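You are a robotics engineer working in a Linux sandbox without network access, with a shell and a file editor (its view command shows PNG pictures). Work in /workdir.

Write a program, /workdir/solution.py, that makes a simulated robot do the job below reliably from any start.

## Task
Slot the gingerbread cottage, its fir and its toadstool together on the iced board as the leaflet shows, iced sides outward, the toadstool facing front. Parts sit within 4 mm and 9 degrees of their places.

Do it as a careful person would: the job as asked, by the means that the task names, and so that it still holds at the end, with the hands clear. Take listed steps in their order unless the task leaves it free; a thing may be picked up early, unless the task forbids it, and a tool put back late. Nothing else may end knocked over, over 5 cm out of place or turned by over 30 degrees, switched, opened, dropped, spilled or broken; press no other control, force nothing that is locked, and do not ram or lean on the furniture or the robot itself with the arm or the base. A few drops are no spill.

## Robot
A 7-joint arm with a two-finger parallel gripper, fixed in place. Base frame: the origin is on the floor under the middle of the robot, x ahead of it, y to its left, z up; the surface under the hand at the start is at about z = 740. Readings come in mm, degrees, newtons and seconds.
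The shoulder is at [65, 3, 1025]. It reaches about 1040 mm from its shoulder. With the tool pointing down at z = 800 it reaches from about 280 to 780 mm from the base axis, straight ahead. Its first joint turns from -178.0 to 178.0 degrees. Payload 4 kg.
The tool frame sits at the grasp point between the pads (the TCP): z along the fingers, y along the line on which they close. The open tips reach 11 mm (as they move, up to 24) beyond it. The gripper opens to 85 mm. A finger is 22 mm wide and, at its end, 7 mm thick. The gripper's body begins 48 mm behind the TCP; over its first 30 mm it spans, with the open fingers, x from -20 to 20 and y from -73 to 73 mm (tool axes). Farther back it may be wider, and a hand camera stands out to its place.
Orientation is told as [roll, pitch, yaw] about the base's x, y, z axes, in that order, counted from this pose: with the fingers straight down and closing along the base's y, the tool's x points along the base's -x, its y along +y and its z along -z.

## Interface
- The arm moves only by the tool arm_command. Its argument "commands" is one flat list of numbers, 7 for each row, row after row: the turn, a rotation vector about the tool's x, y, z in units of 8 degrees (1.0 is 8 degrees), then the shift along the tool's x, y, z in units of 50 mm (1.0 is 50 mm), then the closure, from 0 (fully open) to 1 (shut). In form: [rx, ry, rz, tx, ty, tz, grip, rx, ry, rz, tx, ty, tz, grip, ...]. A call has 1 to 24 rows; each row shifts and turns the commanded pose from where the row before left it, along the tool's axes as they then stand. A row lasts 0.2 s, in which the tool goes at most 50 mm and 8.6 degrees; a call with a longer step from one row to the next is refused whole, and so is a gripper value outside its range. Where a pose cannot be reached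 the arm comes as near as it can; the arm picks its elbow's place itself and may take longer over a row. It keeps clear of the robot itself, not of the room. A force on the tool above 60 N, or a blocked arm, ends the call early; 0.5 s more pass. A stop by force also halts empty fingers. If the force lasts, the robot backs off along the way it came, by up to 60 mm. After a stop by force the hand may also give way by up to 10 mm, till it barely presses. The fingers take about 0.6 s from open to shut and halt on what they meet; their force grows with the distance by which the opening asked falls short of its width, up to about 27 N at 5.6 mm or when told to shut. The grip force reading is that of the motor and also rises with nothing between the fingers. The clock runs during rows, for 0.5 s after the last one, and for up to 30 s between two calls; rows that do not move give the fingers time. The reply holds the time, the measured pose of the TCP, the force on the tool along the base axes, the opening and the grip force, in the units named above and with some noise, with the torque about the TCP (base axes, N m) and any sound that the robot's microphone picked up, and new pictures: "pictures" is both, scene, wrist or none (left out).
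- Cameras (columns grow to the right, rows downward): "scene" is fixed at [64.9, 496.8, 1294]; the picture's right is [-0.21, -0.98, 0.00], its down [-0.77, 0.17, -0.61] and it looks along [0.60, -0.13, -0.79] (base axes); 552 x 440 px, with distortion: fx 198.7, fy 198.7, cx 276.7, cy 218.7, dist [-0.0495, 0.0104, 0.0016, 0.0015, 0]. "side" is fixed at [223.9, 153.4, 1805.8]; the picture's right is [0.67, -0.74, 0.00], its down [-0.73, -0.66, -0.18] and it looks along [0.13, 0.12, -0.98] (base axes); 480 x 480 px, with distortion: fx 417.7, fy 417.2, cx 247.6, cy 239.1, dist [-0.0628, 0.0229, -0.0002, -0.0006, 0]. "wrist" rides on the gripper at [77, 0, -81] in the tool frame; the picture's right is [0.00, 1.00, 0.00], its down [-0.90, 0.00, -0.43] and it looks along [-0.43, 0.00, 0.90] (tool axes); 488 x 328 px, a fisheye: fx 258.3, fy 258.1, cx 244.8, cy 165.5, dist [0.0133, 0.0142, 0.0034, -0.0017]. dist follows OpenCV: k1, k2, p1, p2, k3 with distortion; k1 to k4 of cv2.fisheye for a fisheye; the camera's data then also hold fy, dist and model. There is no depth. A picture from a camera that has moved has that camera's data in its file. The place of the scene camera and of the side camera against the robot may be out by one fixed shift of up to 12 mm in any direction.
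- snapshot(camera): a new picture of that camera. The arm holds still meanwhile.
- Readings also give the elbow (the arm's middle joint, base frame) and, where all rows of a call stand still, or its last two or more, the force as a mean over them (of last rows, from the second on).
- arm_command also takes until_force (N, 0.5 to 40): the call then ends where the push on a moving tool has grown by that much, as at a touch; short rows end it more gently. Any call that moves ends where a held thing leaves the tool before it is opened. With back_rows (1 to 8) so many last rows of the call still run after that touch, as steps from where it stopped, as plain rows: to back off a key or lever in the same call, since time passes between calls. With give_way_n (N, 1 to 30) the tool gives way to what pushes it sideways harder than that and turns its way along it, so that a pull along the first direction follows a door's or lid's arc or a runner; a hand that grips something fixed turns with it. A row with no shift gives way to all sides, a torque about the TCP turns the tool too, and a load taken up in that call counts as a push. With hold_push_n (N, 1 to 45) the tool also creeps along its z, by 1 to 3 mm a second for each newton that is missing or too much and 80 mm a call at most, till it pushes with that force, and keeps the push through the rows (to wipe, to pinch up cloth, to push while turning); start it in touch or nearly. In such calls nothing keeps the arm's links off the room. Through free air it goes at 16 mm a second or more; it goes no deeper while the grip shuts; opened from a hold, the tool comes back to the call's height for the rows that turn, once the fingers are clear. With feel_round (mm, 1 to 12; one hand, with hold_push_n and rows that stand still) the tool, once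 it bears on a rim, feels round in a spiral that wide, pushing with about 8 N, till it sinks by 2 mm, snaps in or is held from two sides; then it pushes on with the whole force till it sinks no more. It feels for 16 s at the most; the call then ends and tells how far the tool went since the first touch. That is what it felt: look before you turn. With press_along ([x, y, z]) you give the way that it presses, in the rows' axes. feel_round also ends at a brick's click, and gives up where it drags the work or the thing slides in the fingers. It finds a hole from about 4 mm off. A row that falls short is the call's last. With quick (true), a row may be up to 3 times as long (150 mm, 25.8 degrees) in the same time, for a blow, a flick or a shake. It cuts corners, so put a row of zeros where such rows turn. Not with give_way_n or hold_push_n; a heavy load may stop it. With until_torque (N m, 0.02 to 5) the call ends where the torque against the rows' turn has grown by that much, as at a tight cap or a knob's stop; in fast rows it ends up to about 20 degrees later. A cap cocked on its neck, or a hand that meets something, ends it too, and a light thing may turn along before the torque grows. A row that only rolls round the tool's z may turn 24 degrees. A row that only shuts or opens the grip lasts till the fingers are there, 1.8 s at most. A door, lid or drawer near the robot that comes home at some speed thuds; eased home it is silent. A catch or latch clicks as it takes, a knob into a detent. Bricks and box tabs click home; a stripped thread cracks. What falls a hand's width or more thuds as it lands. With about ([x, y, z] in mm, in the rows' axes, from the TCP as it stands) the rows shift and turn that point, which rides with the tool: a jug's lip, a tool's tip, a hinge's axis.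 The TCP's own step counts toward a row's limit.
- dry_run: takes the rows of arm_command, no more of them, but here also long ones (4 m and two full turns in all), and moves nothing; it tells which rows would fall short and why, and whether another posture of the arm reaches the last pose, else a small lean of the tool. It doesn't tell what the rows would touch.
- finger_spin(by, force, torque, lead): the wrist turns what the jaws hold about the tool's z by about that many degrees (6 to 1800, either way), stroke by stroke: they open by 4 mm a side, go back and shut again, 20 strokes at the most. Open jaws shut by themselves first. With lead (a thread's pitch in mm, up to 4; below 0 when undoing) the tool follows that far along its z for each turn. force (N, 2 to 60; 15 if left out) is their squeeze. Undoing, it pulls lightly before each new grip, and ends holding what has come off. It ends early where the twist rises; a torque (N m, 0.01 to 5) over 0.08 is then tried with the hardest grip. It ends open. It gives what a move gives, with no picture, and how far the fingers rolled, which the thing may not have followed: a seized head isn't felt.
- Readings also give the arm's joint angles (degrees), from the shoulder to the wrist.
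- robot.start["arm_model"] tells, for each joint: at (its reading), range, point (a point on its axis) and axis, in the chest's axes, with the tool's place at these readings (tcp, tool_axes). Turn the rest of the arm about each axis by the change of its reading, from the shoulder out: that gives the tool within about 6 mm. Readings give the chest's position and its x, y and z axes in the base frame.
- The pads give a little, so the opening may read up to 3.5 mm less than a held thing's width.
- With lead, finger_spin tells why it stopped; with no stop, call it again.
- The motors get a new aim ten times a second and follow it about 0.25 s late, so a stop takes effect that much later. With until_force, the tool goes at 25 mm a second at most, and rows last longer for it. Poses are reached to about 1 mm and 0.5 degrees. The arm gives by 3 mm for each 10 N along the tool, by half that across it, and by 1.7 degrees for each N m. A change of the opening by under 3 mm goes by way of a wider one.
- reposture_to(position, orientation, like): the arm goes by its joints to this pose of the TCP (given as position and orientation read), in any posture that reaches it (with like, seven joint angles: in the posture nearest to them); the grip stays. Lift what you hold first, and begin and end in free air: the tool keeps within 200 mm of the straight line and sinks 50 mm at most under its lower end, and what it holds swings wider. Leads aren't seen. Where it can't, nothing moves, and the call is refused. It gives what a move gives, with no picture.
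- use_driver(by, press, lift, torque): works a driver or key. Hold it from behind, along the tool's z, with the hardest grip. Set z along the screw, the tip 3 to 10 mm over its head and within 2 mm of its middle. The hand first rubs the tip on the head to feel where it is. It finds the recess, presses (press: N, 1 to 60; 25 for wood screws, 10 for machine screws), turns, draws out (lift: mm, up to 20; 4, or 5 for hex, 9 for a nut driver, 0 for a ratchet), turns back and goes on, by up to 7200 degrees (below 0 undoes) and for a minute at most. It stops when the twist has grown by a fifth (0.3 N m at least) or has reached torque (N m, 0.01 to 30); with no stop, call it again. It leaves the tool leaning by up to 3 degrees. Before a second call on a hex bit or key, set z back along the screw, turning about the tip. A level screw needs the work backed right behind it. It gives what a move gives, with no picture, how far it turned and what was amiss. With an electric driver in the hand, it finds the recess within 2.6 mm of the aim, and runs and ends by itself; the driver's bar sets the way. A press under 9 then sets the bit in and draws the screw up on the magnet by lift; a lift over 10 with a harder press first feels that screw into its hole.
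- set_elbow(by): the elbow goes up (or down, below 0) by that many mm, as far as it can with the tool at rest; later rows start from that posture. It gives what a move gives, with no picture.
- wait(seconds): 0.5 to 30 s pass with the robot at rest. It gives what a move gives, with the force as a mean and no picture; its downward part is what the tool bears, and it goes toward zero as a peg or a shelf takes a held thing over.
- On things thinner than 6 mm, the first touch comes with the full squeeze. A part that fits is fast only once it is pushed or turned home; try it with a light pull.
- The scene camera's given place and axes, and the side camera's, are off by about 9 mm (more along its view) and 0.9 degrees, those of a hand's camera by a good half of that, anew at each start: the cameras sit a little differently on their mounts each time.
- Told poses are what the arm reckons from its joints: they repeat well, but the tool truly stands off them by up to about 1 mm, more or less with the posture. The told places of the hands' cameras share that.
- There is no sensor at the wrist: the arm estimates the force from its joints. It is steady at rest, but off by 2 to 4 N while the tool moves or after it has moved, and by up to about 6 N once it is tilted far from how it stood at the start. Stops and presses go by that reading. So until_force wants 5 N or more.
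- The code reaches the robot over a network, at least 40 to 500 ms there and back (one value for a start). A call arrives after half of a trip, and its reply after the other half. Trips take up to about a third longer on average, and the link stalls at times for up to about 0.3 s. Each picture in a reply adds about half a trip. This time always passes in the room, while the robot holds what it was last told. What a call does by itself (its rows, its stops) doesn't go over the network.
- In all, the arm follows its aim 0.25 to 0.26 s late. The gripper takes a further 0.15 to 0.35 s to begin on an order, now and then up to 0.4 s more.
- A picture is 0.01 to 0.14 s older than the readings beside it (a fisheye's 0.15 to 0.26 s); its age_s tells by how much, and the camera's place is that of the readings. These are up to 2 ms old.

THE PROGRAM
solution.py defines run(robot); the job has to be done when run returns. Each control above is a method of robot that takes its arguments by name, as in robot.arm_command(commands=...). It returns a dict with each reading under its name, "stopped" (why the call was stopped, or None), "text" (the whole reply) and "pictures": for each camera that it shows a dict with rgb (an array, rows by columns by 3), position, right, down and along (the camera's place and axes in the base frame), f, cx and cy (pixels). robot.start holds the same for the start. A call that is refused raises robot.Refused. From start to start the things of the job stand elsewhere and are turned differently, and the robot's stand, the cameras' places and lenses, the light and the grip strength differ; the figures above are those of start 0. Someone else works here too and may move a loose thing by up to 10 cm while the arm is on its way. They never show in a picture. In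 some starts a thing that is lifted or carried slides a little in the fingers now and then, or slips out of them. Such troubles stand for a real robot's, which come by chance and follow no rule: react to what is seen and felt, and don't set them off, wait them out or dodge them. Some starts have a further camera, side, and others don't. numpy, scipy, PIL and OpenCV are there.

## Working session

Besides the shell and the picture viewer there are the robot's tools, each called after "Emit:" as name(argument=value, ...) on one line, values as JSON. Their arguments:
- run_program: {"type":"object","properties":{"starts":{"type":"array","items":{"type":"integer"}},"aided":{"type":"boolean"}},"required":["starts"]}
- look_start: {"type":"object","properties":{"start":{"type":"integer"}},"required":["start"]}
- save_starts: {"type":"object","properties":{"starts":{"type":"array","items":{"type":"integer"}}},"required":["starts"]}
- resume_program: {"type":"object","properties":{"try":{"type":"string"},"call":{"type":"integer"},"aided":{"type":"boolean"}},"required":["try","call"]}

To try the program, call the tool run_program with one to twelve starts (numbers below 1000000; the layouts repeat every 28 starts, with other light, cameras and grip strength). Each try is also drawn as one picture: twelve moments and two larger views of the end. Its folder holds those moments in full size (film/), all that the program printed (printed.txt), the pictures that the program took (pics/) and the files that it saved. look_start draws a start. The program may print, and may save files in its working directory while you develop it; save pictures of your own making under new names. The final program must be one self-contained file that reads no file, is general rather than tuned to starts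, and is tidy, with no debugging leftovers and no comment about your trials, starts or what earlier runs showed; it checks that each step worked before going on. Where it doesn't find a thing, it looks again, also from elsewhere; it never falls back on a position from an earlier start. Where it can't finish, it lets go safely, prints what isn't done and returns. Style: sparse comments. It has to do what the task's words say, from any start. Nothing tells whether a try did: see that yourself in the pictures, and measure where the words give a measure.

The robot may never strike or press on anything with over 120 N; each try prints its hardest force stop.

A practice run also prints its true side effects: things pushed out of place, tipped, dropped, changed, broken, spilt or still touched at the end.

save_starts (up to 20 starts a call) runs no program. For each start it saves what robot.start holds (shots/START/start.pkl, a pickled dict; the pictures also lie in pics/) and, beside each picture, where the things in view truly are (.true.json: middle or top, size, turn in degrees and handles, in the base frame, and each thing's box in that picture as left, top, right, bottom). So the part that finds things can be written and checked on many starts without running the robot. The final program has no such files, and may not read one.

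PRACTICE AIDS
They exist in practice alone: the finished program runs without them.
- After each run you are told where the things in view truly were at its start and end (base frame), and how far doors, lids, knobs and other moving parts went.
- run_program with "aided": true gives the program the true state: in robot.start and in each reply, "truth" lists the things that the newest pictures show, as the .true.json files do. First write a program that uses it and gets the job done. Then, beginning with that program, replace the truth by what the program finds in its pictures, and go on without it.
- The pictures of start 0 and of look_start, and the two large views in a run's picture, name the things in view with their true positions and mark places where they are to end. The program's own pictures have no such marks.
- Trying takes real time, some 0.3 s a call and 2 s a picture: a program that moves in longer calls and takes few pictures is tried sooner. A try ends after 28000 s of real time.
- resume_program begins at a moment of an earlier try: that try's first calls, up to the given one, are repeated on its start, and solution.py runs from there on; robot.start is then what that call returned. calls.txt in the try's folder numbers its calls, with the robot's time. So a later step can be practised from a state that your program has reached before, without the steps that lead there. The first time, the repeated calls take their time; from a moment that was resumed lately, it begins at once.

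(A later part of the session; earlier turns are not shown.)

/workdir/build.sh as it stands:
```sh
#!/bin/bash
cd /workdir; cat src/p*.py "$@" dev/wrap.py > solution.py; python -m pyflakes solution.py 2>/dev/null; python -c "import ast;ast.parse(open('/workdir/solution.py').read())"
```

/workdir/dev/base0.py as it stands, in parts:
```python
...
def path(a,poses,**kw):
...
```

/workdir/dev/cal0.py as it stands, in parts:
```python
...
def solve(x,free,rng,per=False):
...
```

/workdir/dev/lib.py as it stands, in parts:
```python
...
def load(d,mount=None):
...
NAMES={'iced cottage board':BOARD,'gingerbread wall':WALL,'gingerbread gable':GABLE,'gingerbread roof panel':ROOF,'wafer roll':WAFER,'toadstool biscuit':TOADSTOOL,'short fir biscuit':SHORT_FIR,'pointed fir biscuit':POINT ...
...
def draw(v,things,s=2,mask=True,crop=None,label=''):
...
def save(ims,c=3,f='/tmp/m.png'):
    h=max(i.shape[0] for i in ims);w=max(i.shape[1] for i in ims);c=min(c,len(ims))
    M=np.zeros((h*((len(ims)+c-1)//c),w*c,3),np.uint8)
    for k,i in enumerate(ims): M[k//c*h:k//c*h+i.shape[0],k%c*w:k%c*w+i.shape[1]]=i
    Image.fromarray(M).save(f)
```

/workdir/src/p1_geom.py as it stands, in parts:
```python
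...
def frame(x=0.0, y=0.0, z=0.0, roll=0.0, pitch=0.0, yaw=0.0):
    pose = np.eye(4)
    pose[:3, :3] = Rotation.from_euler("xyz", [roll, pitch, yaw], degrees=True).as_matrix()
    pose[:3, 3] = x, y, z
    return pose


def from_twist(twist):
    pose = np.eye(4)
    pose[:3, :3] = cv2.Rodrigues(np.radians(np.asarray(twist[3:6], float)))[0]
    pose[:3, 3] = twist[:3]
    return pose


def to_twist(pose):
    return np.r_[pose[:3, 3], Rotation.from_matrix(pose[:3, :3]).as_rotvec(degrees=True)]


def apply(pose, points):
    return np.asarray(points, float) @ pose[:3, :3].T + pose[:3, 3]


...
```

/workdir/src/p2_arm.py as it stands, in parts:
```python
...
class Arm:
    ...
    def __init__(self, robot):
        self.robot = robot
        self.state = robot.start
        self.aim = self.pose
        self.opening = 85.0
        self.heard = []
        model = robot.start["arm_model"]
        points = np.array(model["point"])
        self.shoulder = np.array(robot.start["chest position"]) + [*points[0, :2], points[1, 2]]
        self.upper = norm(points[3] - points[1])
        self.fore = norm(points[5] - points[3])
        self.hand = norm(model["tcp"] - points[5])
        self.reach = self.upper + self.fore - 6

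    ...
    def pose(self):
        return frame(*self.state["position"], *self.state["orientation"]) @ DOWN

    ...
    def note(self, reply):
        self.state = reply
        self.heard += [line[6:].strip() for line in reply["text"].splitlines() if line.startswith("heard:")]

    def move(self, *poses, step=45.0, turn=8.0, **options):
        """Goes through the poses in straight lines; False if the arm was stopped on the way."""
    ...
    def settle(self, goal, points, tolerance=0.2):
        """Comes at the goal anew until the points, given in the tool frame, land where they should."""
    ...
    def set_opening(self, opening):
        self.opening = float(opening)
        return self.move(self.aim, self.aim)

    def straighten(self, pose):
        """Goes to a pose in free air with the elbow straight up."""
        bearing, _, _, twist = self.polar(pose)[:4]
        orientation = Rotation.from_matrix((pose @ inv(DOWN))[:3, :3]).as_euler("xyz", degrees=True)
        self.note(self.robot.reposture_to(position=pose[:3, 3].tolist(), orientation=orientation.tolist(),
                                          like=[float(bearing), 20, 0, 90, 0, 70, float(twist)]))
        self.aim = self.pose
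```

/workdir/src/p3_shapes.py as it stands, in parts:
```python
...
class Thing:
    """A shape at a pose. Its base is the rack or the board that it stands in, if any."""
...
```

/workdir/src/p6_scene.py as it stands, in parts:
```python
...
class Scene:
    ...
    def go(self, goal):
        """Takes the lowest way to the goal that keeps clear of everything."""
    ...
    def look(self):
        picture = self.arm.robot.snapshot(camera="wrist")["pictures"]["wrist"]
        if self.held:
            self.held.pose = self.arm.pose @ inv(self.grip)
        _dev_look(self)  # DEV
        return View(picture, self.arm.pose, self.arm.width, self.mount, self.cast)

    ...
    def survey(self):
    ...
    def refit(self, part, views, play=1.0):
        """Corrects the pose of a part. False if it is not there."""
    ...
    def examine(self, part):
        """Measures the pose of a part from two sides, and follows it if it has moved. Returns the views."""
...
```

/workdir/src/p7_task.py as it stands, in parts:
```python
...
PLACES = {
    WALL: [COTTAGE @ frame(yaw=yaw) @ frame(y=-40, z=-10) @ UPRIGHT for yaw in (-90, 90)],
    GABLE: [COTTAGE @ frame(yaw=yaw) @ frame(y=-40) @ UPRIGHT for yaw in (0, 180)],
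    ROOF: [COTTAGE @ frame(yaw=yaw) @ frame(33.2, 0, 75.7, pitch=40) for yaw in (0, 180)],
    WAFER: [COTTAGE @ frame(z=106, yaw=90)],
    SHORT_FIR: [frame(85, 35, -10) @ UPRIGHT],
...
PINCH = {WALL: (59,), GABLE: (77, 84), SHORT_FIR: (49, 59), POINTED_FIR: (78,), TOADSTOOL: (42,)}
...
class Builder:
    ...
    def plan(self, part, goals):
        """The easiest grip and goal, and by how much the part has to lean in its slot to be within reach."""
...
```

```bash
cd /workdir && sed -n '49,70p;138,150p' runs/012_start6/calls.log | cut -c1-130; tail -8 runs/012_start6/calls.txt | cut -c1-400; grep -v "^ *$" runs/010_start6/printed.txt | head -60 | cut -c1-200
```

```text
49 snapshot 0 
50 arm_command 7 117.7 [371.7, 486.8, 868.3] [0.1, 0.3, -89.0] [1.7, 0.3, -0.8] 20.1 0.0 [41.9, 49.0, -31.1, 71.6, 25.2, 65.8, 16.
51 snapshot 0 
52 arm_command 5 120.0 [372.1, 487.0, 868.5] [0.2, 0.3, -88.8] [1.0, 1.2, 0.7] 20.1 0.0 [42.0, 49.0, -31.0, 71.6, 25.3, 65.7, 16.8
53 arm_command 5 121.8 [371.9, 487.1, 868.5] [0.2, 0.3, -88.8] [-0.1, 1.6, 1.1] 20.1 0.1 [42.0, 49.0, -30.9, 71.6, 25.3, 65.7, 16.
54 arm_command 5 123.5 [371.7, 486.6, 868.6] [0.3, 0.3, -88.8] [0.6, 0.3, 0.7] 20.1 0.2 [42.0, 48.9, -30.8, 71.8, 25.2, 65.6, 16.8
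55 arm_command 5 125.4 [371.6, 487.3, 868.3] [0.2, 0.4, -89.0] [0.4, 0.8, 0.6] 20.1 0.1 [42.1, 48.9, -30.8, 71.7, 25.1, 65.4, 16.7
56 arm_command 5 127.2 [371.6, 486.8, 868.4] [0.1, 0.3, -89.2] [-0.3, 1.1, 0.7] 20.1 0.1 [42.0, 48.9, -30.7, 71.6, 24.9, 65.6, 16.
57 arm_command 5 128.9 [371.9, 487.4, 868.9] [0.1, 0.2, -89.1] [0.8, 0.0, 1.6] 20.1 0.0 [42.2, 49.0, -30.6, 71.3, 24.9, 65.9, 16.8
58 arm_command 5 130.7 [371.7, 486.7, 869.0] [0.4, 0.4, -88.8] [2.4, 0.2, 0.2] 20.1 0.2 [42.1, 48.7, -30.6, 72.0, 25.1, 65.2, 16.9
59 arm_command 5 132.5 [371.8, 486.5, 868.9] [0.0, 0.2, -89.2] [0.3, 0.7, 0.9] 20.1 0.0 [42.1, 48.9, -30.5, 71.4, 24.7, 65.9, 16.9
60 arm_command 5 134.3 [371.2, 486.8, 868.9] [0.1, 0.2, -89.0] [0.2, 0.5, 0.5] 20.1 0.0 [42.2, 48.8, -30.4, 71.6, 24.8, 65.7, 16.9
61 arm_command 5 136.1 [371.6, 487.2, 868.7] [0.0, 0.6, -89.0] [1.6, -0.2, 1.4] 20.1 0.0 [42.0, 48.8, -30.6, 71.7, 24.6, 65.3, 17.
62 arm_command 5 137.9 [371.9, 487.2, 868.5] [0.1, 0.4, -89.1] [-0.6, 1.5, 1.4] 20.1 0.0 [42.2, 48.8, -30.3, 71.7, 24.6, 65.4, 17.
63 arm_command 5 139.8 [371.0, 486.8, 868.6] [0.3, 0.3, -88.9] [0.9, -0.4, 1.2] 20.1 0.1 [42.4, 48.7, -30.2, 71.9, 24.7, 65.3, 17.
64 arm_command 6 142.6 [371.9, 487.0, 823.7] [0.3, 0.3, -88.9] [0.5, 0.1, -0.2] 20.1 0.0 [42.8, 51.9, -28.8, 74.4, 26.1, 59.8, 15.
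65 snapshot 0 
66 arm_command 2 144.7 [372.0, 487.1, 824.1] [0.4, 0.3, -88.9] [0.6, -1.1, 0.3] 6.8 3.3 [42.8, 51.8, -28.8, 74.4, 26.1, 59.8, 15.9
67 wait 0 146.0 [372.0, 487.1, 824.1] [0.4, 0.3, -88.9] [0.7, -0.7, 0.1] 6.8 3.8 [42.8, 51.8, -28.8, 74.4, 26.1, 59.8, 15.9] 
68 arm_command 4 147.6 [371.8, 487.2, 838.0] [0.3, 0.4, -88.9] [0.7, -0.1, -0.9] 6.8 3.5 [42.7, 50.8, -29.1, 73.7, 25.6, 61.4, 16.
69 arm_command 3 149.0 [371.6, 486.8, 883.5] [0.3, 0.4, -88.9] [1.3, 1.3, 0.0] 6.8 3.7 [42.4, 47.6, -30.2, 70.8, 23.9, 67.1, 17.7]
70 arm_command 2 150.2 [371.6, 486.9, 883.4] [0.3, 0.3, -88.9] [0.7, 1.3, 0.1] 6.8 3.7 [42.5, 47.7, -30.2, 70.8, 23.9, 67.1, 17.7]
138 arm_command 5 275.7 [423.9, 488.1, 869.8] [0.0, -0.3, 90.8] [0.5, 1.5, 1.4] 20.4 0.0 [66.9, 50.9, 30.3, 64.7, -24.8, 70.1, -12
139 arm_command 5 277.5 [424.4, 487.6, 869.4] [0.0, -0.3, 90.8] [1.6, 0.6, 0.9] 20.4 0.0 [66.8, 50.9, 30.2, 64.7, -24.8, 70.0, -12
140 arm_command 5 279.3 [424.0, 488.4, 869.4] [0.1, -0.4, 91.0] [-0.5, 0.1, 0.3] 20.4 0.1 [66.7, 50.9, 30.0, 64.6, -24.8, 70.1, -1
141 arm_command 5 281.1 [424.0, 487.8, 869.7] [0.0, -0.5, 91.0] [0.5, 0.6, 0.9] 20.4 0.0 [66.7, 50.8, 30.0, 64.9, -24.7, 69.8, -12
142 arm_command 6 284.0 [423.6, 487.9, 824.6] [0.0, -0.5, 90.9] [1.3, 0.2, 1.0] 20.4 0.1 [67.2, 54.0, 30.3, 67.8, -27.2, 64.6, -12
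143 snapshot 0 
144 arm_command 2 285.8 [423.7, 488.0, 825.0] [0.0, -0.5, 91.0] [1.5, 0.1, 0.6] 7.1 0.0 [67.2, 53.9, 30.2, 67.8, -27.2, 64.6, -125
145 wait 0 287.1 [423.7, 488.0, 825.0] [0.0, -0.5, 91.0] [1.4, 0.3, 0.6] 7.1 0.9 [67.2, 53.9, 30.3, 67.8, -27.2, 64.7, -125.0] 
146 arm_command 2 288.7 [423.7, 488.0, 825.0] [0.0, -0.5, 91.0] [0.8, 0.5, 0.6] 20.1 0.1 [67.2, 53.9, 30.3, 67.8, -27.2, 64.6, -12
147 arm_command 2 290.5 [423.7, 488.0, 825.0] [0.0, -0.5, 91.0] [0.6, 0.3, 1.1] 5.6 0.1 [67.2, 53.9, 30.3, 67.8, -27.2, 64.6, -125
148 wait 0 291.8 [423.7, 488.0, 825.0] [0.0, -0.5, 91.0] [0.2, 0.0, 0.5] 5.6 0.0 [67.2, 53.9, 30.3, 67.8, -27.2, 64.6, -125.0] 
149 arm_command 2 293.3 [423.7, 488.0, 825.0] [0.0, -0.5, 91.0] [0.6, -0.3, 0.9] 19.6 0.0 [67.2, 53.9, 30.3, 67.8, -27.2, 64.6, -1
142 284.0 s arm_command
143 284.3 s snapshot
144 285.8 s arm_command
145 287.1 s wait
146 288.7 s arm_command
147 290.5 s arm_command
148 291.8 s wait
149 293.3 s arm_command
```

```bash
cd /workdir && tail -25 runs/010_start6/solution.py; for i in 006 007 008 009; do echo == $i; tail -12 runs/${i}_start6/printed.txt | cut -c1-200; done
```

```text
        a.last=robot.arm_command(commands=[*(R.T@np.array(rv)/8),*(R.T@np.array(d)/50),a.grip]+[0,0,0,0,0,0,a.grip]*pad,**kw)
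        print('step',np.array(d),np.array(rv),'->',a.p,a.last['orientation'],'F',a.last['ft_force'],a.last['stopped'],a.last['gripper_width'],a.last['grip_force'])
    def grip(w):
        t=a.last['time']
        a.grip=1-w/85; a.last=robot.arm_command(commands=[0,0,0,0,0,0,a.grip]*2); print('grip',w,a.last['gripper_width'],a.last['grip_force'],a.last['ft_force'],round(a.last['time']-t,1),[l for l in a.last['text'].split('\n') if l.split(':')[0] not in ('time','position','orientation','ft_force','moment','gripper_width','grip_force','joint angles','elbow','chest position','chest axes') and 'joints allow' not in l])
    a.grip=1-20/85
    a.go(a.p+[0,0,80],a.R); R=Rz(-150)@R0
    travel(a,np.array([450,300,900.]),R,900)
    def seq(name,steps):
        p0,Ra=a.p,a.R; c=np.zeros(6); print(name,p0,a.last['orientation']); o=[]
        for s in steps:
            s=np.array(s,float).reshape(-1,6); c+=s.sum(0)
            a.last=robot.arm_command(commands=[x for d in s for x in (*(R.T@d[3:]/8),*(R.T@d[:3]/50),a.grip)])
            m=np.r_[a.p-p0,np.degrees(Rot.from_matrix(a.R@Ra.T).as_rotvec())]
            o.append('%.1f:'%c.sum()+','.join('%.1f'%v for v in (m if abs(m[3:]).max()>.05 else m[:3])))
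        print(' '.join(o).replace('-0.0','0').replace('0.0','0').replace('0.','.'))
    e=np.eye(6)
    seq('zero',[0*e[0]]*3)
    seq('x',[.2*e[0]]*14+[-.2*e[0]]*14)
    seq('xbig',[5.2*e[0],-5*e[0]]*7)
    seq('x via z',[[4*e[2]+.2*e[0],-4*e[2]]]*10)
    seq('yaw',[.1*e[5]]*12+[-.1*e[5]]*12)
    seq('yawbig',[3.1*e[5],-3*e[5]]*6)
    seq('rx',[.15*e[3]]*10+[-.15*e[3]]*10)
    sys.stdout.flush()
== 006
== 007
== 008
== 009
```

```bash
cd /workdir && ls runs/00[6-9]_start6 runs/010_start6; for i in 006 007 008 009; do echo == $i; cat runs/${i}_start6/out.txt 2>/dev/null | grep -i grip | head -70 | cut -c1-100 | paste - - ; done
```

```text
runs/006_start6:
calls.txt
film
film.png
log.pkl
out.txt
pics
printed.txt
solution.py

runs/007_start6:
calls.txt
film
film.png
out.txt
printed.txt
solution.py

runs/008_start6:
calls.txt
film
film.png
out.txt
printed.txt
solution.py

runs/009_start6:
calls.txt
film
film.png
out.txt
printed.txt
solution.py

runs/010_start6:
calls.txt
film
film.png
out.txt
printed.txt
solution.py
== 006
grip 5 5.6 0.1 [0.4, -0.1, -0.4] [373.  484.8 822.3]	grip 0 0.0 30.6 [1.0, -0.1, 0.1] [373.  484.8 822.3]
gripper_width: 0.0	grip_force: 30.7
gripper_width: 0.0	grip_force: 30.4
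grip 20 20.1 0.1 [1.0, -0.5, 0.1] [501.8 136.7 815.7]	
== 007
grip 12 12.1 0.0 [0.4, -0.8, 0.2] 1.8 ['mean force: [0.71, -0.73, 0.56]']	grip 9 10.0 0.1 [0.3, -0.6, 0.5] 1.7 ['mean force: [0.31, -0.71, 0.29]']
grip 8 7.7 0.1 [0.5, -0.4, 0.4] 1.7 ['mean force: [0.53, -0.59, 0.4]']	grip 7.5 7.7 0.1 [0.5, -1.1, 0.4] 1.2 ['mean force: [0.49, -0.67, 0.24]']
grip 7.2 7.7 0.1 [0.8, -1.1, 0.3] 1.2 ['mean force: [0.59, -1.14, 0.32]']	grip 7 7.7 0.0 [1.0, -1.1, 0.8] 1.2 ['mean force: [0.96, -1.0, 0.65]']
grip 6.8 7.7 0.1 [1.1, -1.3, 0.3] 1.2 ['mean force: [1.1, -1.19, 0.44]']	grip 6.6 7.7 0.1 [1.1, -1.0, 0.2] 1.2 ['mean force: [1.04, -1.2, 0.21]']
grip 6.4 7.7 0.0 [1.2, -0.9, 0.5] 1.2 ['mean force: [0.99, -0.98, 0.61]']	grip 6.2 7.7 0.1 [1.1, -0.6, 0.5] 1.2 ['mean force: [1.1, -0.78, 0.59]']
grip 6 7.7 0.0 [1.0, -0.4, 0.2] 1.2 ['mean force: [1.0, -0.47, 0.38]']	grip 5.8 0.0 2.9 [1.1, -0.2, 0.0] 1.7 ['mean force: [1.01, -0.28, 0.05]', 'heard: crash']
grip 5.6 6.0 0.0 [0.8, -0.3, 0.5] 1.0 ['mean force: [1.02, -0.24, 0.26]', 'stopped in row 1: the hel	grip 5.4 6.0 0.1 [1.3, -0.6, 0.7] 1.2 ['mean force: [1.14, -0.38, 0.55]']
grip 5.2 6.0 0.1 [1.4, -0.8, 0.2] 1.3 ['mean force: [1.39, -0.7, 0.34]']	grip 5 6.0 0.1 [1.4, -0.8, 0.8] 1.2 ['mean force: [1.49, -0.93, 0.67]']
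grip 4.5 6.0 0.0 [1.4, -0.5, 0.9] 1.2 ['mean force: [1.46, -0.65, 0.88]']	grip 4 4.1 0.1 [1.5, -0.7, 1.0] 1.7 ['mean force: [1.44, -0.69, 1.05]']
grip 3.5 4.1 0.0 [1.6, -0.4, 0.7] 1.2 ['mean force: [1.34, -0.45, 0.9]']	grip 3 4.1 0.0 [1.1, 0.0, 0.7] 1.2 ['mean force: [1.23, -0.13, 0.93]']
== 008
grip 12 12.1 0.0 [0.4, -0.8, 0.2] 1.8 ['mean force: [0.71, -0.73, 0.56]']	grip 7.4 8.0 0.1 [0.4, -0.6, 0.5] 1.6 ['mean force: [0.32, -0.73, 0.3]']
grip 12 12.1 0.1 [0.6, -1.6, 0.2] 1.4 ['mean force: [0.59, -1.06, 0.2]']	grip 7.1 7.1 0.7 [1.2, -1.3, 0.5] 1.6 ['mean force: [0.95, -1.34, 0.25]']
grip 12 12.1 0.0 [1.2, -1.2, 0.5] 1.4 ['mean force: [1.17, -1.34, 0.33]']	grip 6.8 6.8 0.1 [1.5, -0.9, 0.6] 1.4 ['mean force: [1.35, -0.99, 0.63]']
grip 12 12.1 0.1 [1.3, -0.2, -0.1] 1.6 ['mean force: [1.21, -0.24, -0.02]']	grip 6.6 6.8 0.0 [1.0, -0.2, 0.5] 1.9 ['mean force: [1.02, -0.25, 0.31]']
grip 12 12.1 0.0 [1.2, -0.8, 0.5] 1.4 ['mean force: [1.34, -0.9, 0.48]']	grip 6.4 6.8 3.1 [1.4, -0.8, 1.0] 2.1 ['mean force: [1.29, -0.77, 0.8]']
grip 12 11.6 0.0 [1.4, -0.4, 0.6] 1.6 ['mean force: [1.37, -0.57, 0.81]']	grip 6.2 6.8 3.9 [1.3, -0.2, 0.2] 1.4 ['mean force: [1.35, -0.34, 0.3]']
grip 12 11.6 0.1 [1.3, -0.2, 0.0] 1.6 ['mean force: [1.3, -0.11, -0.13]']	grip 6 6.8 4.2 [1.1, 0.1, -0.4] 1.4 ['mean force: [1.18, -0.01, -0.31]']
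grip 12 11.6 0.1 [0.8, 0.2, 0.1] 1.6 ['mean force: [0.76, 0.18, -0.25]']	grip 5.8 6.8 3.3 [0.7, 0.2, 0.0] 1.6 ['mean force: [0.75, 0.21, 0.06]']
grip 12 11.6 0.1 [1.1, 0.2, -0.2] 1.6 ['mean force: [0.84, 0.35, -0.29]']	grip 5.5 6.8 6.8 [1.3, 0.7, 0.2] 2.1 ['mean force: [1.25, 0.6, 0.15]']
grip 12 11.6 0.1 [1.4, 1.1, 0.4] 1.6 ['mean force: [1.31, 0.83, 0.4]']	grip 5 6.8 10.1 [1.2, 0.7, 0.3] 1.4 ['mean force: [1.16, 0.88, 0.3]']
grip 12 12.4 0.1 [1.2, 0.7, -0.3] 1.4 ['mean force: [1.28, 0.67, -0.01]']	grip 4.5 5.3 0.1 [0.9, 1.0, 0.0] 1.7 ['mean force: [0.9, 0.61, -0.24]', 'heard: crash', 'stopped in 
== 009
```

```bash
cd /workdir && cat runs/009_start6/out.txt | cut -c1-250 | head -20; python - <<'E'
s=open('src/p2_arm.py').read()
s=s.replace('''        self.aim = self.pose
        self.opening = 85.0
''','''        self.aim, self.evidence = self.pose, np.zeros((6, 6))
        self.opening = 85.0
''')
s=s.replace('''                self.aim = self.pose
                return False
        return True
''','''                self.track(0)
                return False
        self.track(0.95)
        return True

    def track(self, memory):
        """The commanded pose is not told, so it is estimated from where the moves end."""
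        miss = np.r_[self.pose[:3, 3] - self.aim[:3, 3], to_twist(self.pose @ inv(self.aim))[3:]]
        rates = np.eye(6)
        rates[:3, 3:] = np.cross(np.radians(np.eye(3)), self.aim[:3, 3]).T
        pull = rates.T * [1, 1, 1, 3, 3, 3]
        print('T', self.robot.n, miss, file=self.robot.f)  # DEV
        self.evidence = memory * self.evidence + pull @ rates
        self.aim = from_twist(np.linalg.solve(self.evidence, pull @ miss)) @ self.aim if memory else self.pose
''')
s=s.replace('''float(twist)]))
        self.aim = self.pose
''','''float(twist)]))
        self.track(0)
''')
open('src/p2_arm.py','w').write(s)
E
cat > dev/e_grip.py <<'E'
def run(robot):
    b=Builder(robot); arm,scene=b.arm,b.scene; scene.survey()
    parts=[t for t in scene.things if t.shape in PINCH]
    off=int(abs(robot.start['position'][0]*10))%7
    for k,part in enumerate(parts):
        views=scene.examine(part)
        grip,lean,key,turn=b.plan(part,{0:scene.board.pose@PLACES[part.shape][0]})
        arm.opening=20; scene.go(part.pose@grip@frame(z=-45)); scene.refit(part,views+[scene.look()],.5)
        tool=part.pose@grip; arm.settle(tool@frame(z=-45),apply(inv(grip),part.shape.samples[0]),.4); arm.move(tool,tool,step=10)
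        proto=['20','14','10.5','ramp','30','rampslow','20m'][(k+off)%7]; o=[]
        for w in np.repeat(np.arange(6.6,3.5,-.2),2):
            arm.set_opening({'ramp':20,'rampslow':12,'20m':20}.get(proto) or float(proto)); arm.move(arm.aim,arm.aim); t=arm.state['time']; arm.heard.clear()
            if proto[0]=='r' or proto=='20m':
                W=np.linspace(arm.opening,w,{'ramp':5,'rampslow':14,'20m':2}[proto])[1:]
                arm.note(robot.arm_command(commands=[float(x) for i,v in enumerate(np.r_[W,[w]*(4+len(W)%2)]) for x in (0,0,0,.004*(-1)**i,0,0,1-v/85)])); arm.opening=w
            else: arm.set_opening(w)
            t=arm.state['time']-t; arm.note(robot.wait(seconds=.5))
            o.append('%.1f:%.1f/%.1f'%(w,arm.width,arm.state['grip_force']))
            if 'crash' in arm.heard: o.append('X'); break
        print('EXP',proto,part.shape.name,*o)
        arm.set_opening(20); arm.move(tool@frame(z=-60)); scene.things.remove(part); arm.opening=85
E
./build.sh dev/e_grip.py
```

```text
12 5.7 12.1>6.8:6.5 11.6>6.8:3.9 11.6>6.8:4.0 11.6>6.8:4.1 11.6>6.8:6.9 11.6>6.8:4.1 11.6>6.8:4.4 11.6>6.8:3.5 11.6>6.8:3.7 11.6>6.8:7.8 11.6>6.8:3.9 11.6>6.8:6.6 11.6>6.8:4.2 11.6>6.8:3.9 11.6>6.8:3.5 11.6>6.8:4.3 11.6>6.8:3.9 11.6>6.8:3.6 11.6>6.8:
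12 5.3 11.6>6.8:7.6 11.6>6.8:6.7 11.6>6.8:6.9 11.6>6.8:9.6 12.4>6.8:6.4 11.6>6.8:10.2 12.4>6.8:6.0 11.6>6.8:7.3 11.6>6.8:7.1 11.6>6.8:7.2 11.6>6.8:10.3 12.4>6.8:6.7 11.6>6.8:5.6 11.6>6.8:7.4 11.6>6.8:6.7 
12 5 11.6>5.6:0.1 BROKE
go [372.9 485.  890. ] err [-0.6  0.2 -1. ] [ 0.  -0.2  0.1] F [0.2, 1.0, 0.3] J [48.1, 45.2, -18.0, 70.4, 14.1, 66.4, 24.3] t 184.9
go [423.3 485.9 890. ] err [ 0.6 -0.4  1.1] [0.1 0.2 0.1] F [0.9, 0.9, -0.1] J [45.0, 49.2, -17.8, 61.7, 14.1, 71.0, 29.5] t 186.8
go [423.3 485.9 822. ] err [-0.4  0.8  0.4] [-0.   0.2  0.1] F [0.8, 0.8, 1.6] J [45.2, 53.5, -16.9, 66.3, 15.3, 62.3, 28.3] t 188.0
20 6 19.6>7.1:5.0 19.6>7.1:4.5 19.6>7.1:4.3 19.6>6.8:4.5 19.6>6.8:4.5 19.6>6.8:4.9 19.6>6.8:4.7 19.6>6.8:5.1 19.6>6.8:4.7 19.6>6.8:4.1 19.6>6.8:4.3 19.6>6.8:4.4 19.6>6.8:4.7 19.6>6.8:4.5 19.6>6.8:4.6 
20 5.5 19.6>6.8:4.6 19.6>6.8:4.7 19.6>6.8:4.8 19.6>6.8:4.9 19.6>6.8:4.9 19.6>6.8:4.3 19.6>6.8:5.3 19.6>6.8:5.0 19.6>6.8:4.4 19.6>6.8:5.1 19.6>6.8:4.8 19.6>6.8:4.3 19.6>6.8:4.9 19.6>6.8:4.4 19.6>6.8:4.8 
20 5 19.6>5.6:0.1 BROKE
go [423.1 485.9 890. ] err [-0.7 -0.3 -0.4] [-0.1  0.1  0.2] F [0.4, -0.3, 0.5] J [45.2, 49.2, -17.8, 62.0, 14.2, 70.9, 29.3] t 289.1
go [473.3 486.7 890. ] err [2.  0.2 0.5] [-0.   0.1 -0.3] F [1.1, 0.0, 0.8] J [42.9, 54.2, -17.3, 51.2, 14.3, 76.4, 33.9] t 290.2
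go [473.3 486.7 840. ] err [-0.2  0.2  0.4] [ 0.1 -0.2  0.2] F [0.8, 0.6, 1.3] J [42.9, 56.3, -16.8, 56.1, 15.1, 69.1, 33.2] t 291.4
9.3 6 9.5>6.8:0.8 10.0>6.8:2.7 9.5>6.8:3.6 9.5>6.8:5.9 9.2>6.8:0.5 10.0>6.8:1.3 9.5>6.8:2.6 9.5>6.8:3.4 9.5>6.8:1.0 10.0>6.8:1.9 9.5>6.8:3.5 9.5>6.8:2.9 9.5>6.8:5.4 9.2>6.8:5.7 9.2>6.8:1.8 
9 5.5 9.5>6.0:30.4 BROKE
go [472.4 486.3 890. ] err [ 0.1  0.4 -0.3] [0.19 0.3  0.2 ] F [2.4, 0.5, 1.7] J [42.8, 53.9, -17.4, 52.0, 14.2, 75.8, 34.2] t 345.6
go [523.3 487.6 890. ] err [-0.4 -0.7 -0.2] [ 0.  -0.1 -0.3] F [1.5, 0.7, 0.9] J [41.6, 59.8, -16.6, 38.8, 14.6, 82.5, 38.6] t 346.9
go [523.3 487.6 840. ] err [ 0.7 -0.   0.4] [-0.3  -0.01  0.2 ] F [0.0, 0.8, 1.2] J [41.4, 62.4, -16.3, 42.5, 15.1, 76.6, 38.4] t 348.1
8 5.8 8.0>6.8:6.6 7.7>7.7:0.1 7.7>7.7:0.0 7.7>7.7:0.0 7.7>7.7:0.1 7.7>7.7:0.1 7.7>7.7:0.1 7.7>7.7:0.0 7.7>7.7:0.1 7.7>7.7:0.1 7.7>7.7:0.0 7.7>7.7:0.0 7.7>7.7:0.1 7.7>7.7:0.0 7.7>7.7:0.1 7.7>7.7:0.0 7.7>7.7:0.1 7.7>7.7:0.1 7.7>7.7:0.1 7.7>7.7:0.0 
7.6 5.3 7.7>6.8:5.9 7.7>6.8:32.4 BROKE
```

Emit:
run_program(starts=[0,1,6,8])

```text
start 0: the program ran to its end; ended at 747 s after 486 calls; force stops 0; side effects: gb wall broken; gb gable broken; gb wall broken; gb gable broken; gb fir low broken; gb fir high broken; picture: runs/013_start0/film.png
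truly, at the start (base frame, mm): iced cottage board middle [338.0, 379.0, 748.0], turned 125.0 degrees; gingerbread wall middle [61.0, 431.0, 785.0], turned -37.0 degrees; gingerbread gable middle [122.0, 511.0, 799.0], turned -37.0 degrees; gingerbread roof panel middle [448.0, 199.0, 751.0], turned -36.0 degrees; gingerbread wall middle [91.0, 471.0, 785.0], turned -37.0 degrees; gingerbread gable middle [152.0, 551.0, 799.0], turned -37.0 degrees; gingerbread roof panel middle [569.0, 288.0, 751.0], turned -41.0 degrees; wafer roll middle [560.0, 80.0, 746.0], turned 67.0 degrees; toadstool biscuit middle [682.0, 96.0, 779.0], turned -61.0 degrees; short fir biscuit middle [725.0, 121.0, 787.0], turned -61.0 degrees; pointed fir biscuit middle [769.0, 145.0, 795.0], turned -61.0 degrees; upper fountain column middle [719.0, -136.0, 779.0], turned -45.0 degrees; short biscuit rack middle [703.0, 108.0, 750.0], turned -61.0 degrees
truly, at the end (base frame, mm): iced cottage board middle [338.0, 379.0, 748.0], turned 125.0 degrees; gingerbread wall middle [61.0, 431.0, 785.0], turned -37.0 degrees; gingerbread gable middle [122.0, 511.0, 799.0], turned -37.0 degrees; gingerbread roof panel middle [448.0, 199.0, 751.0], turned -36.0 degrees; gingerbread wall middle [91.0, 471.0, 785.0], turned -37.0 degrees; gingerbread gable middle [-10077.0, -5127.0, -59951.0], turned -37.0 degrees; gingerbread roof panel middle [569.0, 288.0, 751.0], turned -41.0 degrees; wafer roll middle [560.0, 80.0, 746.0], turned 67.0 degrees; toadstool biscuit middle [681.0, 96.0, 779.0], turned -61.0 degrees; short fir biscuit middle [-12905.0, -2298.0, -59963.0], turned -61.0 degrees; pointed fir biscuit middle [-13612.0, -1591.0, -59955.0], turned -61.0 degrees; long biscuit rack middle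 [107.0, 491.0, 750.0], turned -37.0 degrees

start 1: the program ran to its end; ended at 822 s after 545 calls; force stops 0; side effects: gb wall broken; gb gable broken; gb wall broken; gb gable broken; gb toadstool broken; gb fir low broken; picture: runs/013_start1/film.png
truly, at the start (base frame, mm): iced cottage board middle [363.0, 440.0, 748.0], turned -155.0 degrees; gingerbread wall middle [74.0, 512.0, 785.0], turned -21.0 degrees; gingerbread gable middle [110.0, 605.0, 799.0], turned -21.0 degrees; gingerbread roof panel middle [466.0, 212.0, 751.0], turned -63.0 degrees; gingerbread wall middle [92.0, 559.0, 785.0], turned -21.0 degrees; gingerbread gable middle [128.0, 652.0, 799.0], turned -21.0 degrees; gingerbread roof panel middle [576.0, 331.0, 751.0], turned -66.0 degrees; wafer roll middle [423.0, 433.0, 762.0], turned -156.0 degrees; toadstool biscuit middle [688.0, 189.0, 779.0], turned -30.0 degrees; short fir biscuit middle [713.0, 233.0, 787.0], turned -30.0 degrees; pointed fir biscuit middle [738.0, 276.0, 795.0], turned -30.0 degrees; long biscuit rack middle [101.0, 582.0, 750.0], turned -21.0 degrees; cottage leaflet middle [565.0, 615.0, 873.0], turned -45.0 degrees
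truly, at the end (base frame, mm): iced cottage board middle [363.0, 440.0, 748.0], turned -155.0 degrees; gingerbread wall middle [74.0, 513.0, 785.0], turned -21.0 degrees; gingerbread gable middle [111.0, 606.0, 799.0], turned -21.0 degrees; gingerbread roof panel middle [466.0, 212.0, 751.0], turned -63.0 degrees; gingerbread wall middle [92.0, 559.0, 785.0], turned -21.0 degrees; gingerbread gable middle [129.0, 653.0, 799.0], turned -21.0 degrees; gingerbread roof panel middle [576.0, 331.0, 751.0], turned -66.0 degrees; wafer roll middle [423.0, 433.0, 762.0], turned -156.0 degrees; toadstool biscuit middle [-12197.0, -2934.0, -59971.0], turned -30.0 degrees; short fir biscuit middle [-12905.0, -2227.0, -59963.0], turned -30.0 degrees; pointed fir biscuit middle [-13612.0, -1520.0, -59955.0], turned -30.0 degrees; long biscuit rack middle [101.0, 582.0, 750.0], turned -21.0 degrees; cottage leaflet middle [565.0, 615.0, 873.0], turned -45.0 degrees

start 6: the program ran to its end; ended at 774 s after 439 calls; force stops 0; side effects: gb wall broken; gb gable broken; gb wall broken; gb gable broken; gb toadstool broken; gb fir low broken; picture: runs/013_start6/film.png
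truly, at the start (base frame, mm): iced cottage board middle [503.0, 140.0, 748.0], turned 86.0 degrees; gingerbread wall middle [374.0, 484.0, 785.0], turned -89.0 degrees; gingerbread gable middle [474.0, 486.0, 799.0], turned -89.0 degrees; gingerbread roof panel middle [329.0, 36.0, 751.0], turned 15.0 degrees; gingerbread wall middle [424.0, 485.0, 785.0], turned -89.0 degrees; gingerbread gable middle [524.0, 487.0, 799.0], turned -89.0 degrees; gingerbread roof panel middle [622.0, -171.0, 751.0], turned 18.0 degrees; wafer roll middle [477.0, -85.0, 746.0], turned -167.0 degrees; toadstool biscuit middle [423.0, -169.0, 779.0], turned -101.0 degrees; short fir biscuit middle [473.0, -178.0, 787.0], turned -101.0 degrees; pointed fir biscuit middle [522.0, -187.0, 795.0], turned -101.0 degrees; short biscuit rack middle [448.0, -173.0, 750.0], turned -101.0 degrees; cottage leaflet middle [736.0, 210.0, 873.0], turned -90.0 degrees
truly, at the end (base frame, mm): iced cottage board middle [503.0, 140.0, 748.0], turned 86.0 degrees; gingerbread wall middle [373.0, 484.0, 785.0], turned -89.0 degrees; gingerbread gable middle [474.0, 486.0, 799.0], turned -89.0 degrees; gingerbread roof panel middle [329.0, 36.0, 751.0], turned 15.0 degrees; gingerbread wall middle [423.0, 485.0, 785.0], turned -89.0 degrees; gingerbread gable middle [523.0, 487.0, 799.0], turned -89.0 degrees; gingerbread roof panel middle [622.0, -171.0, 751.0], turned 18.0 degrees; wafer roll middle [477.0, -85.0, 746.0], turned -167.0 degrees; toadstool biscuit middle [-10803.0, 6696.0, -59971.0], turned -101.0 degrees; short fir biscuit middle [-10803.0, 7696.0, -59963.0], turned -101.0 degrees; pointed fir biscuit middle [-10803.0, 8696.0, -59955.0], turned -101.0 degrees; long biscuit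 rack middle [449.0, 485.0, 750.0], turned -89.0 degrees; cottage leaflet middle [736.0, 210.0, 873.0], turned -90.0 degrees

start 8: the program ran to its end; ended at 1165 s after 659 calls; force stops 0; side effects: gb gable broken; gb gable broken; gb toadstool broken; gb fir low broken; picture: runs/013_start8/film.png
truly, at the start (base frame, mm): iced cottage board middle [261.0, 377.0, 748.0], turned -44.0 degrees; gingerbread wall middle [33.0, 463.0, 785.0], turned -36.0 degrees; gingerbread gable middle [91.0, 544.0, 799.0], turned -36.0 degrees; gingerbread roof panel middle [364.0, 187.0, 751.0], turned -41.0 degrees; gingerbread wall middle [62.0, 504.0, 785.0], turned -36.0 degrees; gingerbread gable middle [120.0, 585.0, 799.0], turned -36.0 degrees; gingerbread roof panel middle [591.0, 346.0, 751.0], turned 129.0 degrees; wafer roll middle [528.0, 39.0, 746.0], turned 174.0 degrees; toadstool biscuit middle [592.0, 162.0, 779.0], turned -56.0 degrees; short fir biscuit middle [633.0, 190.0, 787.0], turned -56.0 degrees; pointed fir biscuit middle [675.0, 218.0, 795.0], turned -56.0 degrees; cottage leaflet middle [444.0, 635.0, 873.0], turned -46.0 degrees; long biscuit rack middle [77.0, 524.0, 750.0], turned -36.0 degrees; short biscuit rack middle [613.0, 176.0, 750.0], turned -56.0 degrees
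truly, at the end (base frame, mm): iced cottage board middle [261.0, 377.0, 748.0], turned -44.0 degrees; gingerbread wall middle [33.0, 463.0, 785.0], turned -36.0 degrees; gingerbread gable middle [91.0, 544.0, 799.0], turned -36.0 degrees; gingerbread roof panel middle [364.0, 187.0, 751.0], turned -41.0 degrees; gingerbread wall middle [62.0, 504.0, 785.0], turned -35.0 degrees; gingerbread gable middle [-10112.0, -5091.0, -59951.0], turned -35.0 degrees; gingerbread roof panel middle [591.0, 346.0, 751.0], turned 129.0 degrees; wafer roll middle [528.0, 39.0, 746.0], turned 174.0 degrees; toadstool biscuit middle [-12233.0, -2970.0, -59971.0], turned -56.0 degrees; short fir biscuit middle [-12941.0, -2263.0, -59963.0], turned -56.0 degrees; pointed fir biscuit middle [674.0, 217.0, 795.0], turned -56.0 degrees; long biscuit rack middle [76.0, 524.0, 750.0], turned -35.0 degrees; cottage leaflet middle [444.0, 635.0, 873.0], turned -46.0 degrees
```

```bash
cd /workdir && for s in 0 1 6 8; do echo "start $s"; grep EXP runs/013_start$s/out.txt | sed 's/:6.8\//:/g; s/:7.1\//:/g; s/EXP //' ; done; grep -h settle runs/013*/out.txt | head -12; grep -h calibrate runs/013*/out.txt
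```

```text
start 0
20m pointed fir 6.6:6.7/0.0 6.6:6.7/2.1 6.4:6.7/2.5 6.4:6.7/2.9 6.2:6.7/3.3 6.2:6.7/3.3 6.0:6.7/3.1 6.0:6.7/3.2 5.8:6.7/2.8 5.8:6.7/2.8 5.6:6.7/22.3 X
20 short fir 6.6:7.6/0.0 6.6:6.7/0.1 6.4:6.7/2.6 6.4:6.7/2.5 6.2:6.7/2.4 6.2:6.7/3.1 6.0:6.7/2.7 6.0:6.7/2.6 5.8:8.4/10.8 X
14 toadstool 6.6:7.6/0.1 6.6:0.0 6.4:6.7/1.2 6.4:6.7/2.3 6.2:6.7/2.9 6.2:6.7/2.3 6.0:6.7/2.8 6.0:6.7/2.6 5.8:6.7/23.1 5.8:6.7/22.5 5.6:6.7/5.8 5.6:6.7/23.1 5.4:6.7/6.1 5.4:6.7/23.0 5.2:6.7/6.1 5.2:6.7/22.9 5.0:6.7/23.4 5.0:6.7/23.5 4.8:6.7/23.7 4.8:6.7/23.4 4.6:6.7/23.5 4.6:6.7/23.3 4.4:6.7/24.3 4.4:6.7/22.9 4.2:6.7/23.7 4.2:6.7/23.6 4.0:6.7/23.5 4.0:6.7/23.5 3.8:6.7/23.3 3.8:6.7/23.6 3.6:6.7/13.0 3.6:6.7/23.7
10.5 gable 6.6:2.0 6.6:0.4 6.4:6.7/0.6 6.4:6.7/0.3 6.2:6.7/2.1 6.2:6.7/2.5 6.0:6.7/2.5 6.0:6.7/2.9 5.8:6.7/5.9 5.8:6.7/2.7 5.6:20.7 X
ramp gable 6.6:6.7/1.4 6.6:6.7/1.4 6.4:6.7/3.5 6.4:6.7/1.2 6.2:6.7/1.9 6.2:6.7/1.1 6.0:6.7/1.7 6.0:6.7/3.9 5.8:6.7/22.5 X
30 wall 6.6:6.7/1.3 6.6:6.7/2.1 6.4:6.7/2.8 6.4:6.7/3.1 6.2:6.7/2.4 6.2:6.7/3.1 6.0:6.7/3.2 6.0:6.7/2.8 5.8:6.7/3.1 5.8:6.7/3.2 5.6:6.7/23.5 X
rampslow wall 6.6:0.1 6.6:0.0 6.4:0.0 6.4:6.7/0.9 6.2:6.7/1.0 6.2:0.1 6.0:0.1 X
start 1
20 toadstool 6.6:6.7/2.1 6.6:6.7/3.9 6.4:6.7/3.8 6.4:6.7/4.9 6.2:6.7/4.6 6.2:6.7/4.7 6.0:6.7/4.6 6.0:6.7/4.8 5.8:6.7/4.3 5.8:6.7/4.7 5.6:6.7/5.0 5.6:6.7/4.0 5.4:6.7/4.1 5.4:6.7/4.5 5.2:13.7/36.1 X
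14 short fir 6.6:0.1 6.6:0.4 6.4:6.7/3.4 6.4:6.7/3.6 6.2:6.7/4.4 6.2:6.7/4.7 6.0:6.7/4.4 6.0:6.7/3.8 5.8:6.7/4.3 5.8:6.7/4.5 5.6:6.7/4.2 5.6:6.7/4.4 5.4:9.7/27.6 X
10.5 pointed fir 6.6:0.0 6.6:0.0 6.4:0.0 6.4:1.5 6.2:6.7/0.2 6.2:6.7/1.3 6.0:3.2 6.0:6.7/4.5 5.8:6.7/5.0 5.8:4.9 5.6:5.2 5.6:6.7/5.1 5.4:6.7/4.5 5.4:6.7/5.3 5.2:7.6 5.2:6.4 5.0:6.7/5.3 5.0:6.7/7.7 4.8:6.7/6.2 4.8:6.7/7.9 4.6:6.3 4.6:8.8/14.7 X
ramp wall 6.6:1.7 6.6:0.5 6.4:3.9 6.4:1.9 6.2:5.6 6.2:1.8 6.0:6.7/5.4 6.0:6.7/1.9 5.8:6.7/6.1 5.8:6.7/34.6 X
30 wall 6.6:0.1 6.6:6.7/2.9 6.4:6.7/4.1 6.4:6.7/4.6 6.2:6.7/5.1 6.2:6.7/5.0 6.0:6.7/5.6 6.0:6.7/5.9 5.8:6.7/5.4 5.8:6.7/5.4 5.6:6.7/5.4 5.6:6.7/5.3 5.4:6.7/5.6 5.4:6.7/5.6 5.2:6.7/5.1 5.2:6.7/5.1 5.0:6.7/5.4 5.0:6.7/5.3 4.8:6.7/37.2 X
rampslow gable 6.6:0.4 6.6:0.0 6.4:0.0 6.4:0.1 6.2:6.7/3.0 6.2:6.7/2.6 6.0:6.7/2.8 6.0:6.7/0.1 5.8:6.7/34.8 X
20m gable 6.6:0.0 6.6:0.1 6.4:6.7/2.8 6.4:6.7/4.6 6.2:6.7/4.6 6.2:6.7/5.0 6.0:6.7/5.2 6.0:6.7/4.6 5.8:6.7/5.2 5.8:6.7/5.3 5.6:6.7/4.6 5.6:6.7/5.0 5.4:6.7/5.2 5.4:6.7/5.5 5.2:6.7/5.5 5.2:6.7/5.1 5.0:6.7/4.8 5.0:6.7/37.5 X
start 6
20m pointed fir 6.6:3.6 6.6:7.7/0.0 6.4:0.1 6.4:1.4 6.2:3.5 6.2:4.0 6.0:4.7 6.0:4.5 5.8:4.7 5.8:4.8 5.6:4.9 5.6:4.0 5.4:8.3/13.8 X
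20 short fir 6.6:0.0 6.6:2.1 6.4:3.6 6.4:3.8 6.2:3.8 6.2:3.6 6.0:4.2 6.0:3.9 5.8:8.0/9.0 X
14 toadstool 6.6:0.0 6.6:3.1 6.4:4.1 6.4:4.2 6.2:4.1 6.2:4.4 6.0:4.0 6.0:4.6 5.8:3.6 5.8:4.3 5.6:10.0/19.6 X
10.5 wall 6.6:0.6 6.6:0.3 6.4:3.0 6.4:0.6 6.2:3.8 6.2:3.0 6.0:3.9 6.0:4.2 5.8:4.1 5.8:3.8 5.6:6.1 5.6:5.3 5.4:7.0 5.4:6.3 5.2:32.6 X
ramp wall 6.6:0.1 6.6:0.1 6.4:0.8 6.4:2.0 6.2:3.5 6.2:0.0 6.0:1.9 6.0:2.0 5.8:31.7 X
30 gable 6.6:0.8 6.6:2.8 6.4:3.8 6.4:4.2 6.2:4.2 6.2:4.8 6.0:4.4 6.0:4.4 5.8:4.5 5.8:4.5 5.6:4.6 5.6:4.5 5.4:33.0 X
rampslow gable 6.6:0.4 6.6:7.7/0.0 6.4:0.0 6.4:7.7/0.1 6.2:0.1 6.2:2.1 6.0:3.5 6.0:1.1 5.8:31.1 X
start 8
20 toadstool 6.6:2.6 6.6:2.1 6.4:2.1 6.4:2.5 6.2:2.2 6.2:1.8 6.0:2.3 6.0:2.3 5.8:8.8/7.0 X
14 short fir 6.6:1.7 6.6:2.2 6.4:2.2 6.4:2.5 6.2:2.3 6.2:2.0 6.0:2.7 6.0:1.9 5.8:17.2/23.8 X
10.5 pointed fir 6.6:0.3 6.6:0.1 6.4:2.2 6.4:0.2 6.2:1.9 6.2:1.6 6.0:2.1 6.0:2.5 5.8:19.6 5.8:20.0 5.6:2.8 5.6:20.1 5.4:4.4 5.4:20.2 5.2:7.0 5.2:6.5 5.0:20.3 5.0:5.6 4.8:6.8 4.8:19.9 4.6:20.9 4.6:9.2 4.4:9.0 4.4:20.1 4.2:9.4 4.2:10.4 4.0:11.7 4.0:11.4 3.8:21.5 3.8:20.9 3.6:21.0 3.6:21.4
ramp gable 6.6:7.7/0.1 6.6:0.0 6.4:2.7 6.4:0.1 6.2:1.3 6.2:2.3 6.0:1.6 6.0:4.6 5.8:4.3 5.8:6.0/18.2 X
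30 gable 6.6:0.3 6.6:1.5 6.4:2.4 6.4:2.6 6.2:2.6 6.2:2.5 6.0:2.4 6.0:2.5 5.8:3.2 5.8:1.8 5.6:20.3 X
rampslow wall 6.6:8.3/0.0 6.6:0.0 6.4:1.7 6.4:0.3 6.2:1.1 6.2:2.0 6.0:1.9 6.0:2.1 5.8:19.5 5.8:0.0 5.6:19.8 5.6:19.3 5.4:4.9 5.4:19.4 5.2:4.1 5.2:5.0 5.0:4.1 5.0:6.2 4.8:6.1 4.8:6.8 4.6:6.5 4.6:6.2 4.4:9.1 4.4:19.4 4.2:20.3 4.2:20.0 4.0:19.9 4.0:21.2 3.8:21.0 3.8:11.7 3.6:10.7 3.6:11.8
20m wall 6.6:7.7/0.1 6.6:0.2 6.4:1.5 6.4:2.3 6.2:2.2 6.2:2.6 6.0:2.9 6.0:2.6 5.8:2.7 5.8:2.1 5.6:20.1 5.6:19.5 5.4:20.2 5.4:19.7 5.2:5.2 5.2:20.1 5.0:5.3 5.0:20.3 4.8:21.0 4.8:20.9 4.6:20.6 4.6:20.7 4.4:20.9 4.4:20.7 4.2:20.6 4.2:20.6 4.0:20.7 4.0:20.7 3.8:20.4 3.8:20.9 3.6:21.0 3.6:20.9
      settle 3 0.53 [-0.67 -0.28 -0.53  0.03 -0.19  0.02]
      settle 1 0.39 [-0.35 -0.24 -0.2  -0.09 -0.06  0.28]
      settle 4 0.21 [-0.    0.19 -0.14  0.27  0.17 -0.08]
      settle 1 0.21 [-0.02  0.2  -0.17  0.04 -0.06  0.03]
      settle 1 0.27 [-0.24 -0.17 -0.59 -0.1   0.1   0.03]
      settle 2 0.45 [-0.24 -0.09  0.71  0.15  0.06 -0.11]
      settle 2 0.36 [ 0.05 -0.11 -0.68  0.05 -0.01  0.11]
      settle 0 0.16 [-0.14 -0.01 -0.1   0.08  0.06 -0.24]
      settle 2 0.24 [ 0.15  0.01 -0.42  0.15 -0.05  0.17]
      settle 0 0.27 [ 0.17 -0.13 -0.19 -0.17  0.11 -0.18]
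      settle 4 0.42 [-0.02 -0.12  0.26  0.09  0.05  0.17]
      settle 1 0.34 [ 0.51  0.11 -0.59  0.07 -0.16 -0.04]
calibrate 6 [ 4.23  5.76 -9.12  0.05  0.29 -0.27 -0.12  7.47  8.19  0.29  0.15] 0.9371069182389937
calibrate 6 [ 3.6  -0.34 -4.82  0.12 -0.38 -0.09  1.04 -1.55  3.52  0.03  0.25] 0.9241379310344827
calibrate 6 [ 1.93 -1.53 -2.89 -0.44  0.06  0.38 -1.8   2.98  1.7  -0.34  0.19] 0.9506276150627615
calibrate 6 [ 4.38 -1.08 -2.89 -0.07 -0.13 -0.11  2.17 -2.88  2.58  0.07  0.17] 0.973132372214941
```

```bash
cd /workdir
cat >> dev/lib.py <<'E'
SH={s.name:s for s in NAMES.values()}
def load2(d):
    d=glob.glob('/workdir/runs/'+d)[0] if not os.path.exists(d) else d
    L=json.load(open(d+'/looks.json')); V,m=load(d,np.array(L[-1]['mount']))
    for v,l in zip(V,L):
        v.things=[Thing(SH[n],np.array(p)) for n,p,h in l['things']]; v.held=next((t for t,x in zip(v.things,l['things']) if x[2]),None)
    return V
E
cat > dev/show.py <<'E'
from lib import *
import argparse
ap=argparse.ArgumentParser(); ap.add_argument('run'); ap.add_argument('k',nargs='+',type=int); ap.add_argument('-c',type=int,default=2); ap.add_argument('-s',type=float,default=1.6); ap.add_argument('--crop',default=''); ap.add_argument('-n',action='store_true')
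a=ap.parse_args(); V=load2(a.run)
save([draw(V[k],[] if a.n else V[k].things,a.s,mask=not a.n,crop=[int(x) for x in a.crop.split(',')] if a.crop else None,label=k) for k in a.k],a.c)
E
grep -n -A1 "pic" runs/012_start6/out.txt | grep -B1 gauge | grep pic; cd dev; python show.py 012_start6 24 25 26 27 28 29 -c 3 -s 2.4 --crop 124,0,364,328
```

```text
88:      [pic 25 call 71]
91:      [pic 26 call 73]
95:      [pic 27 call 75]
```

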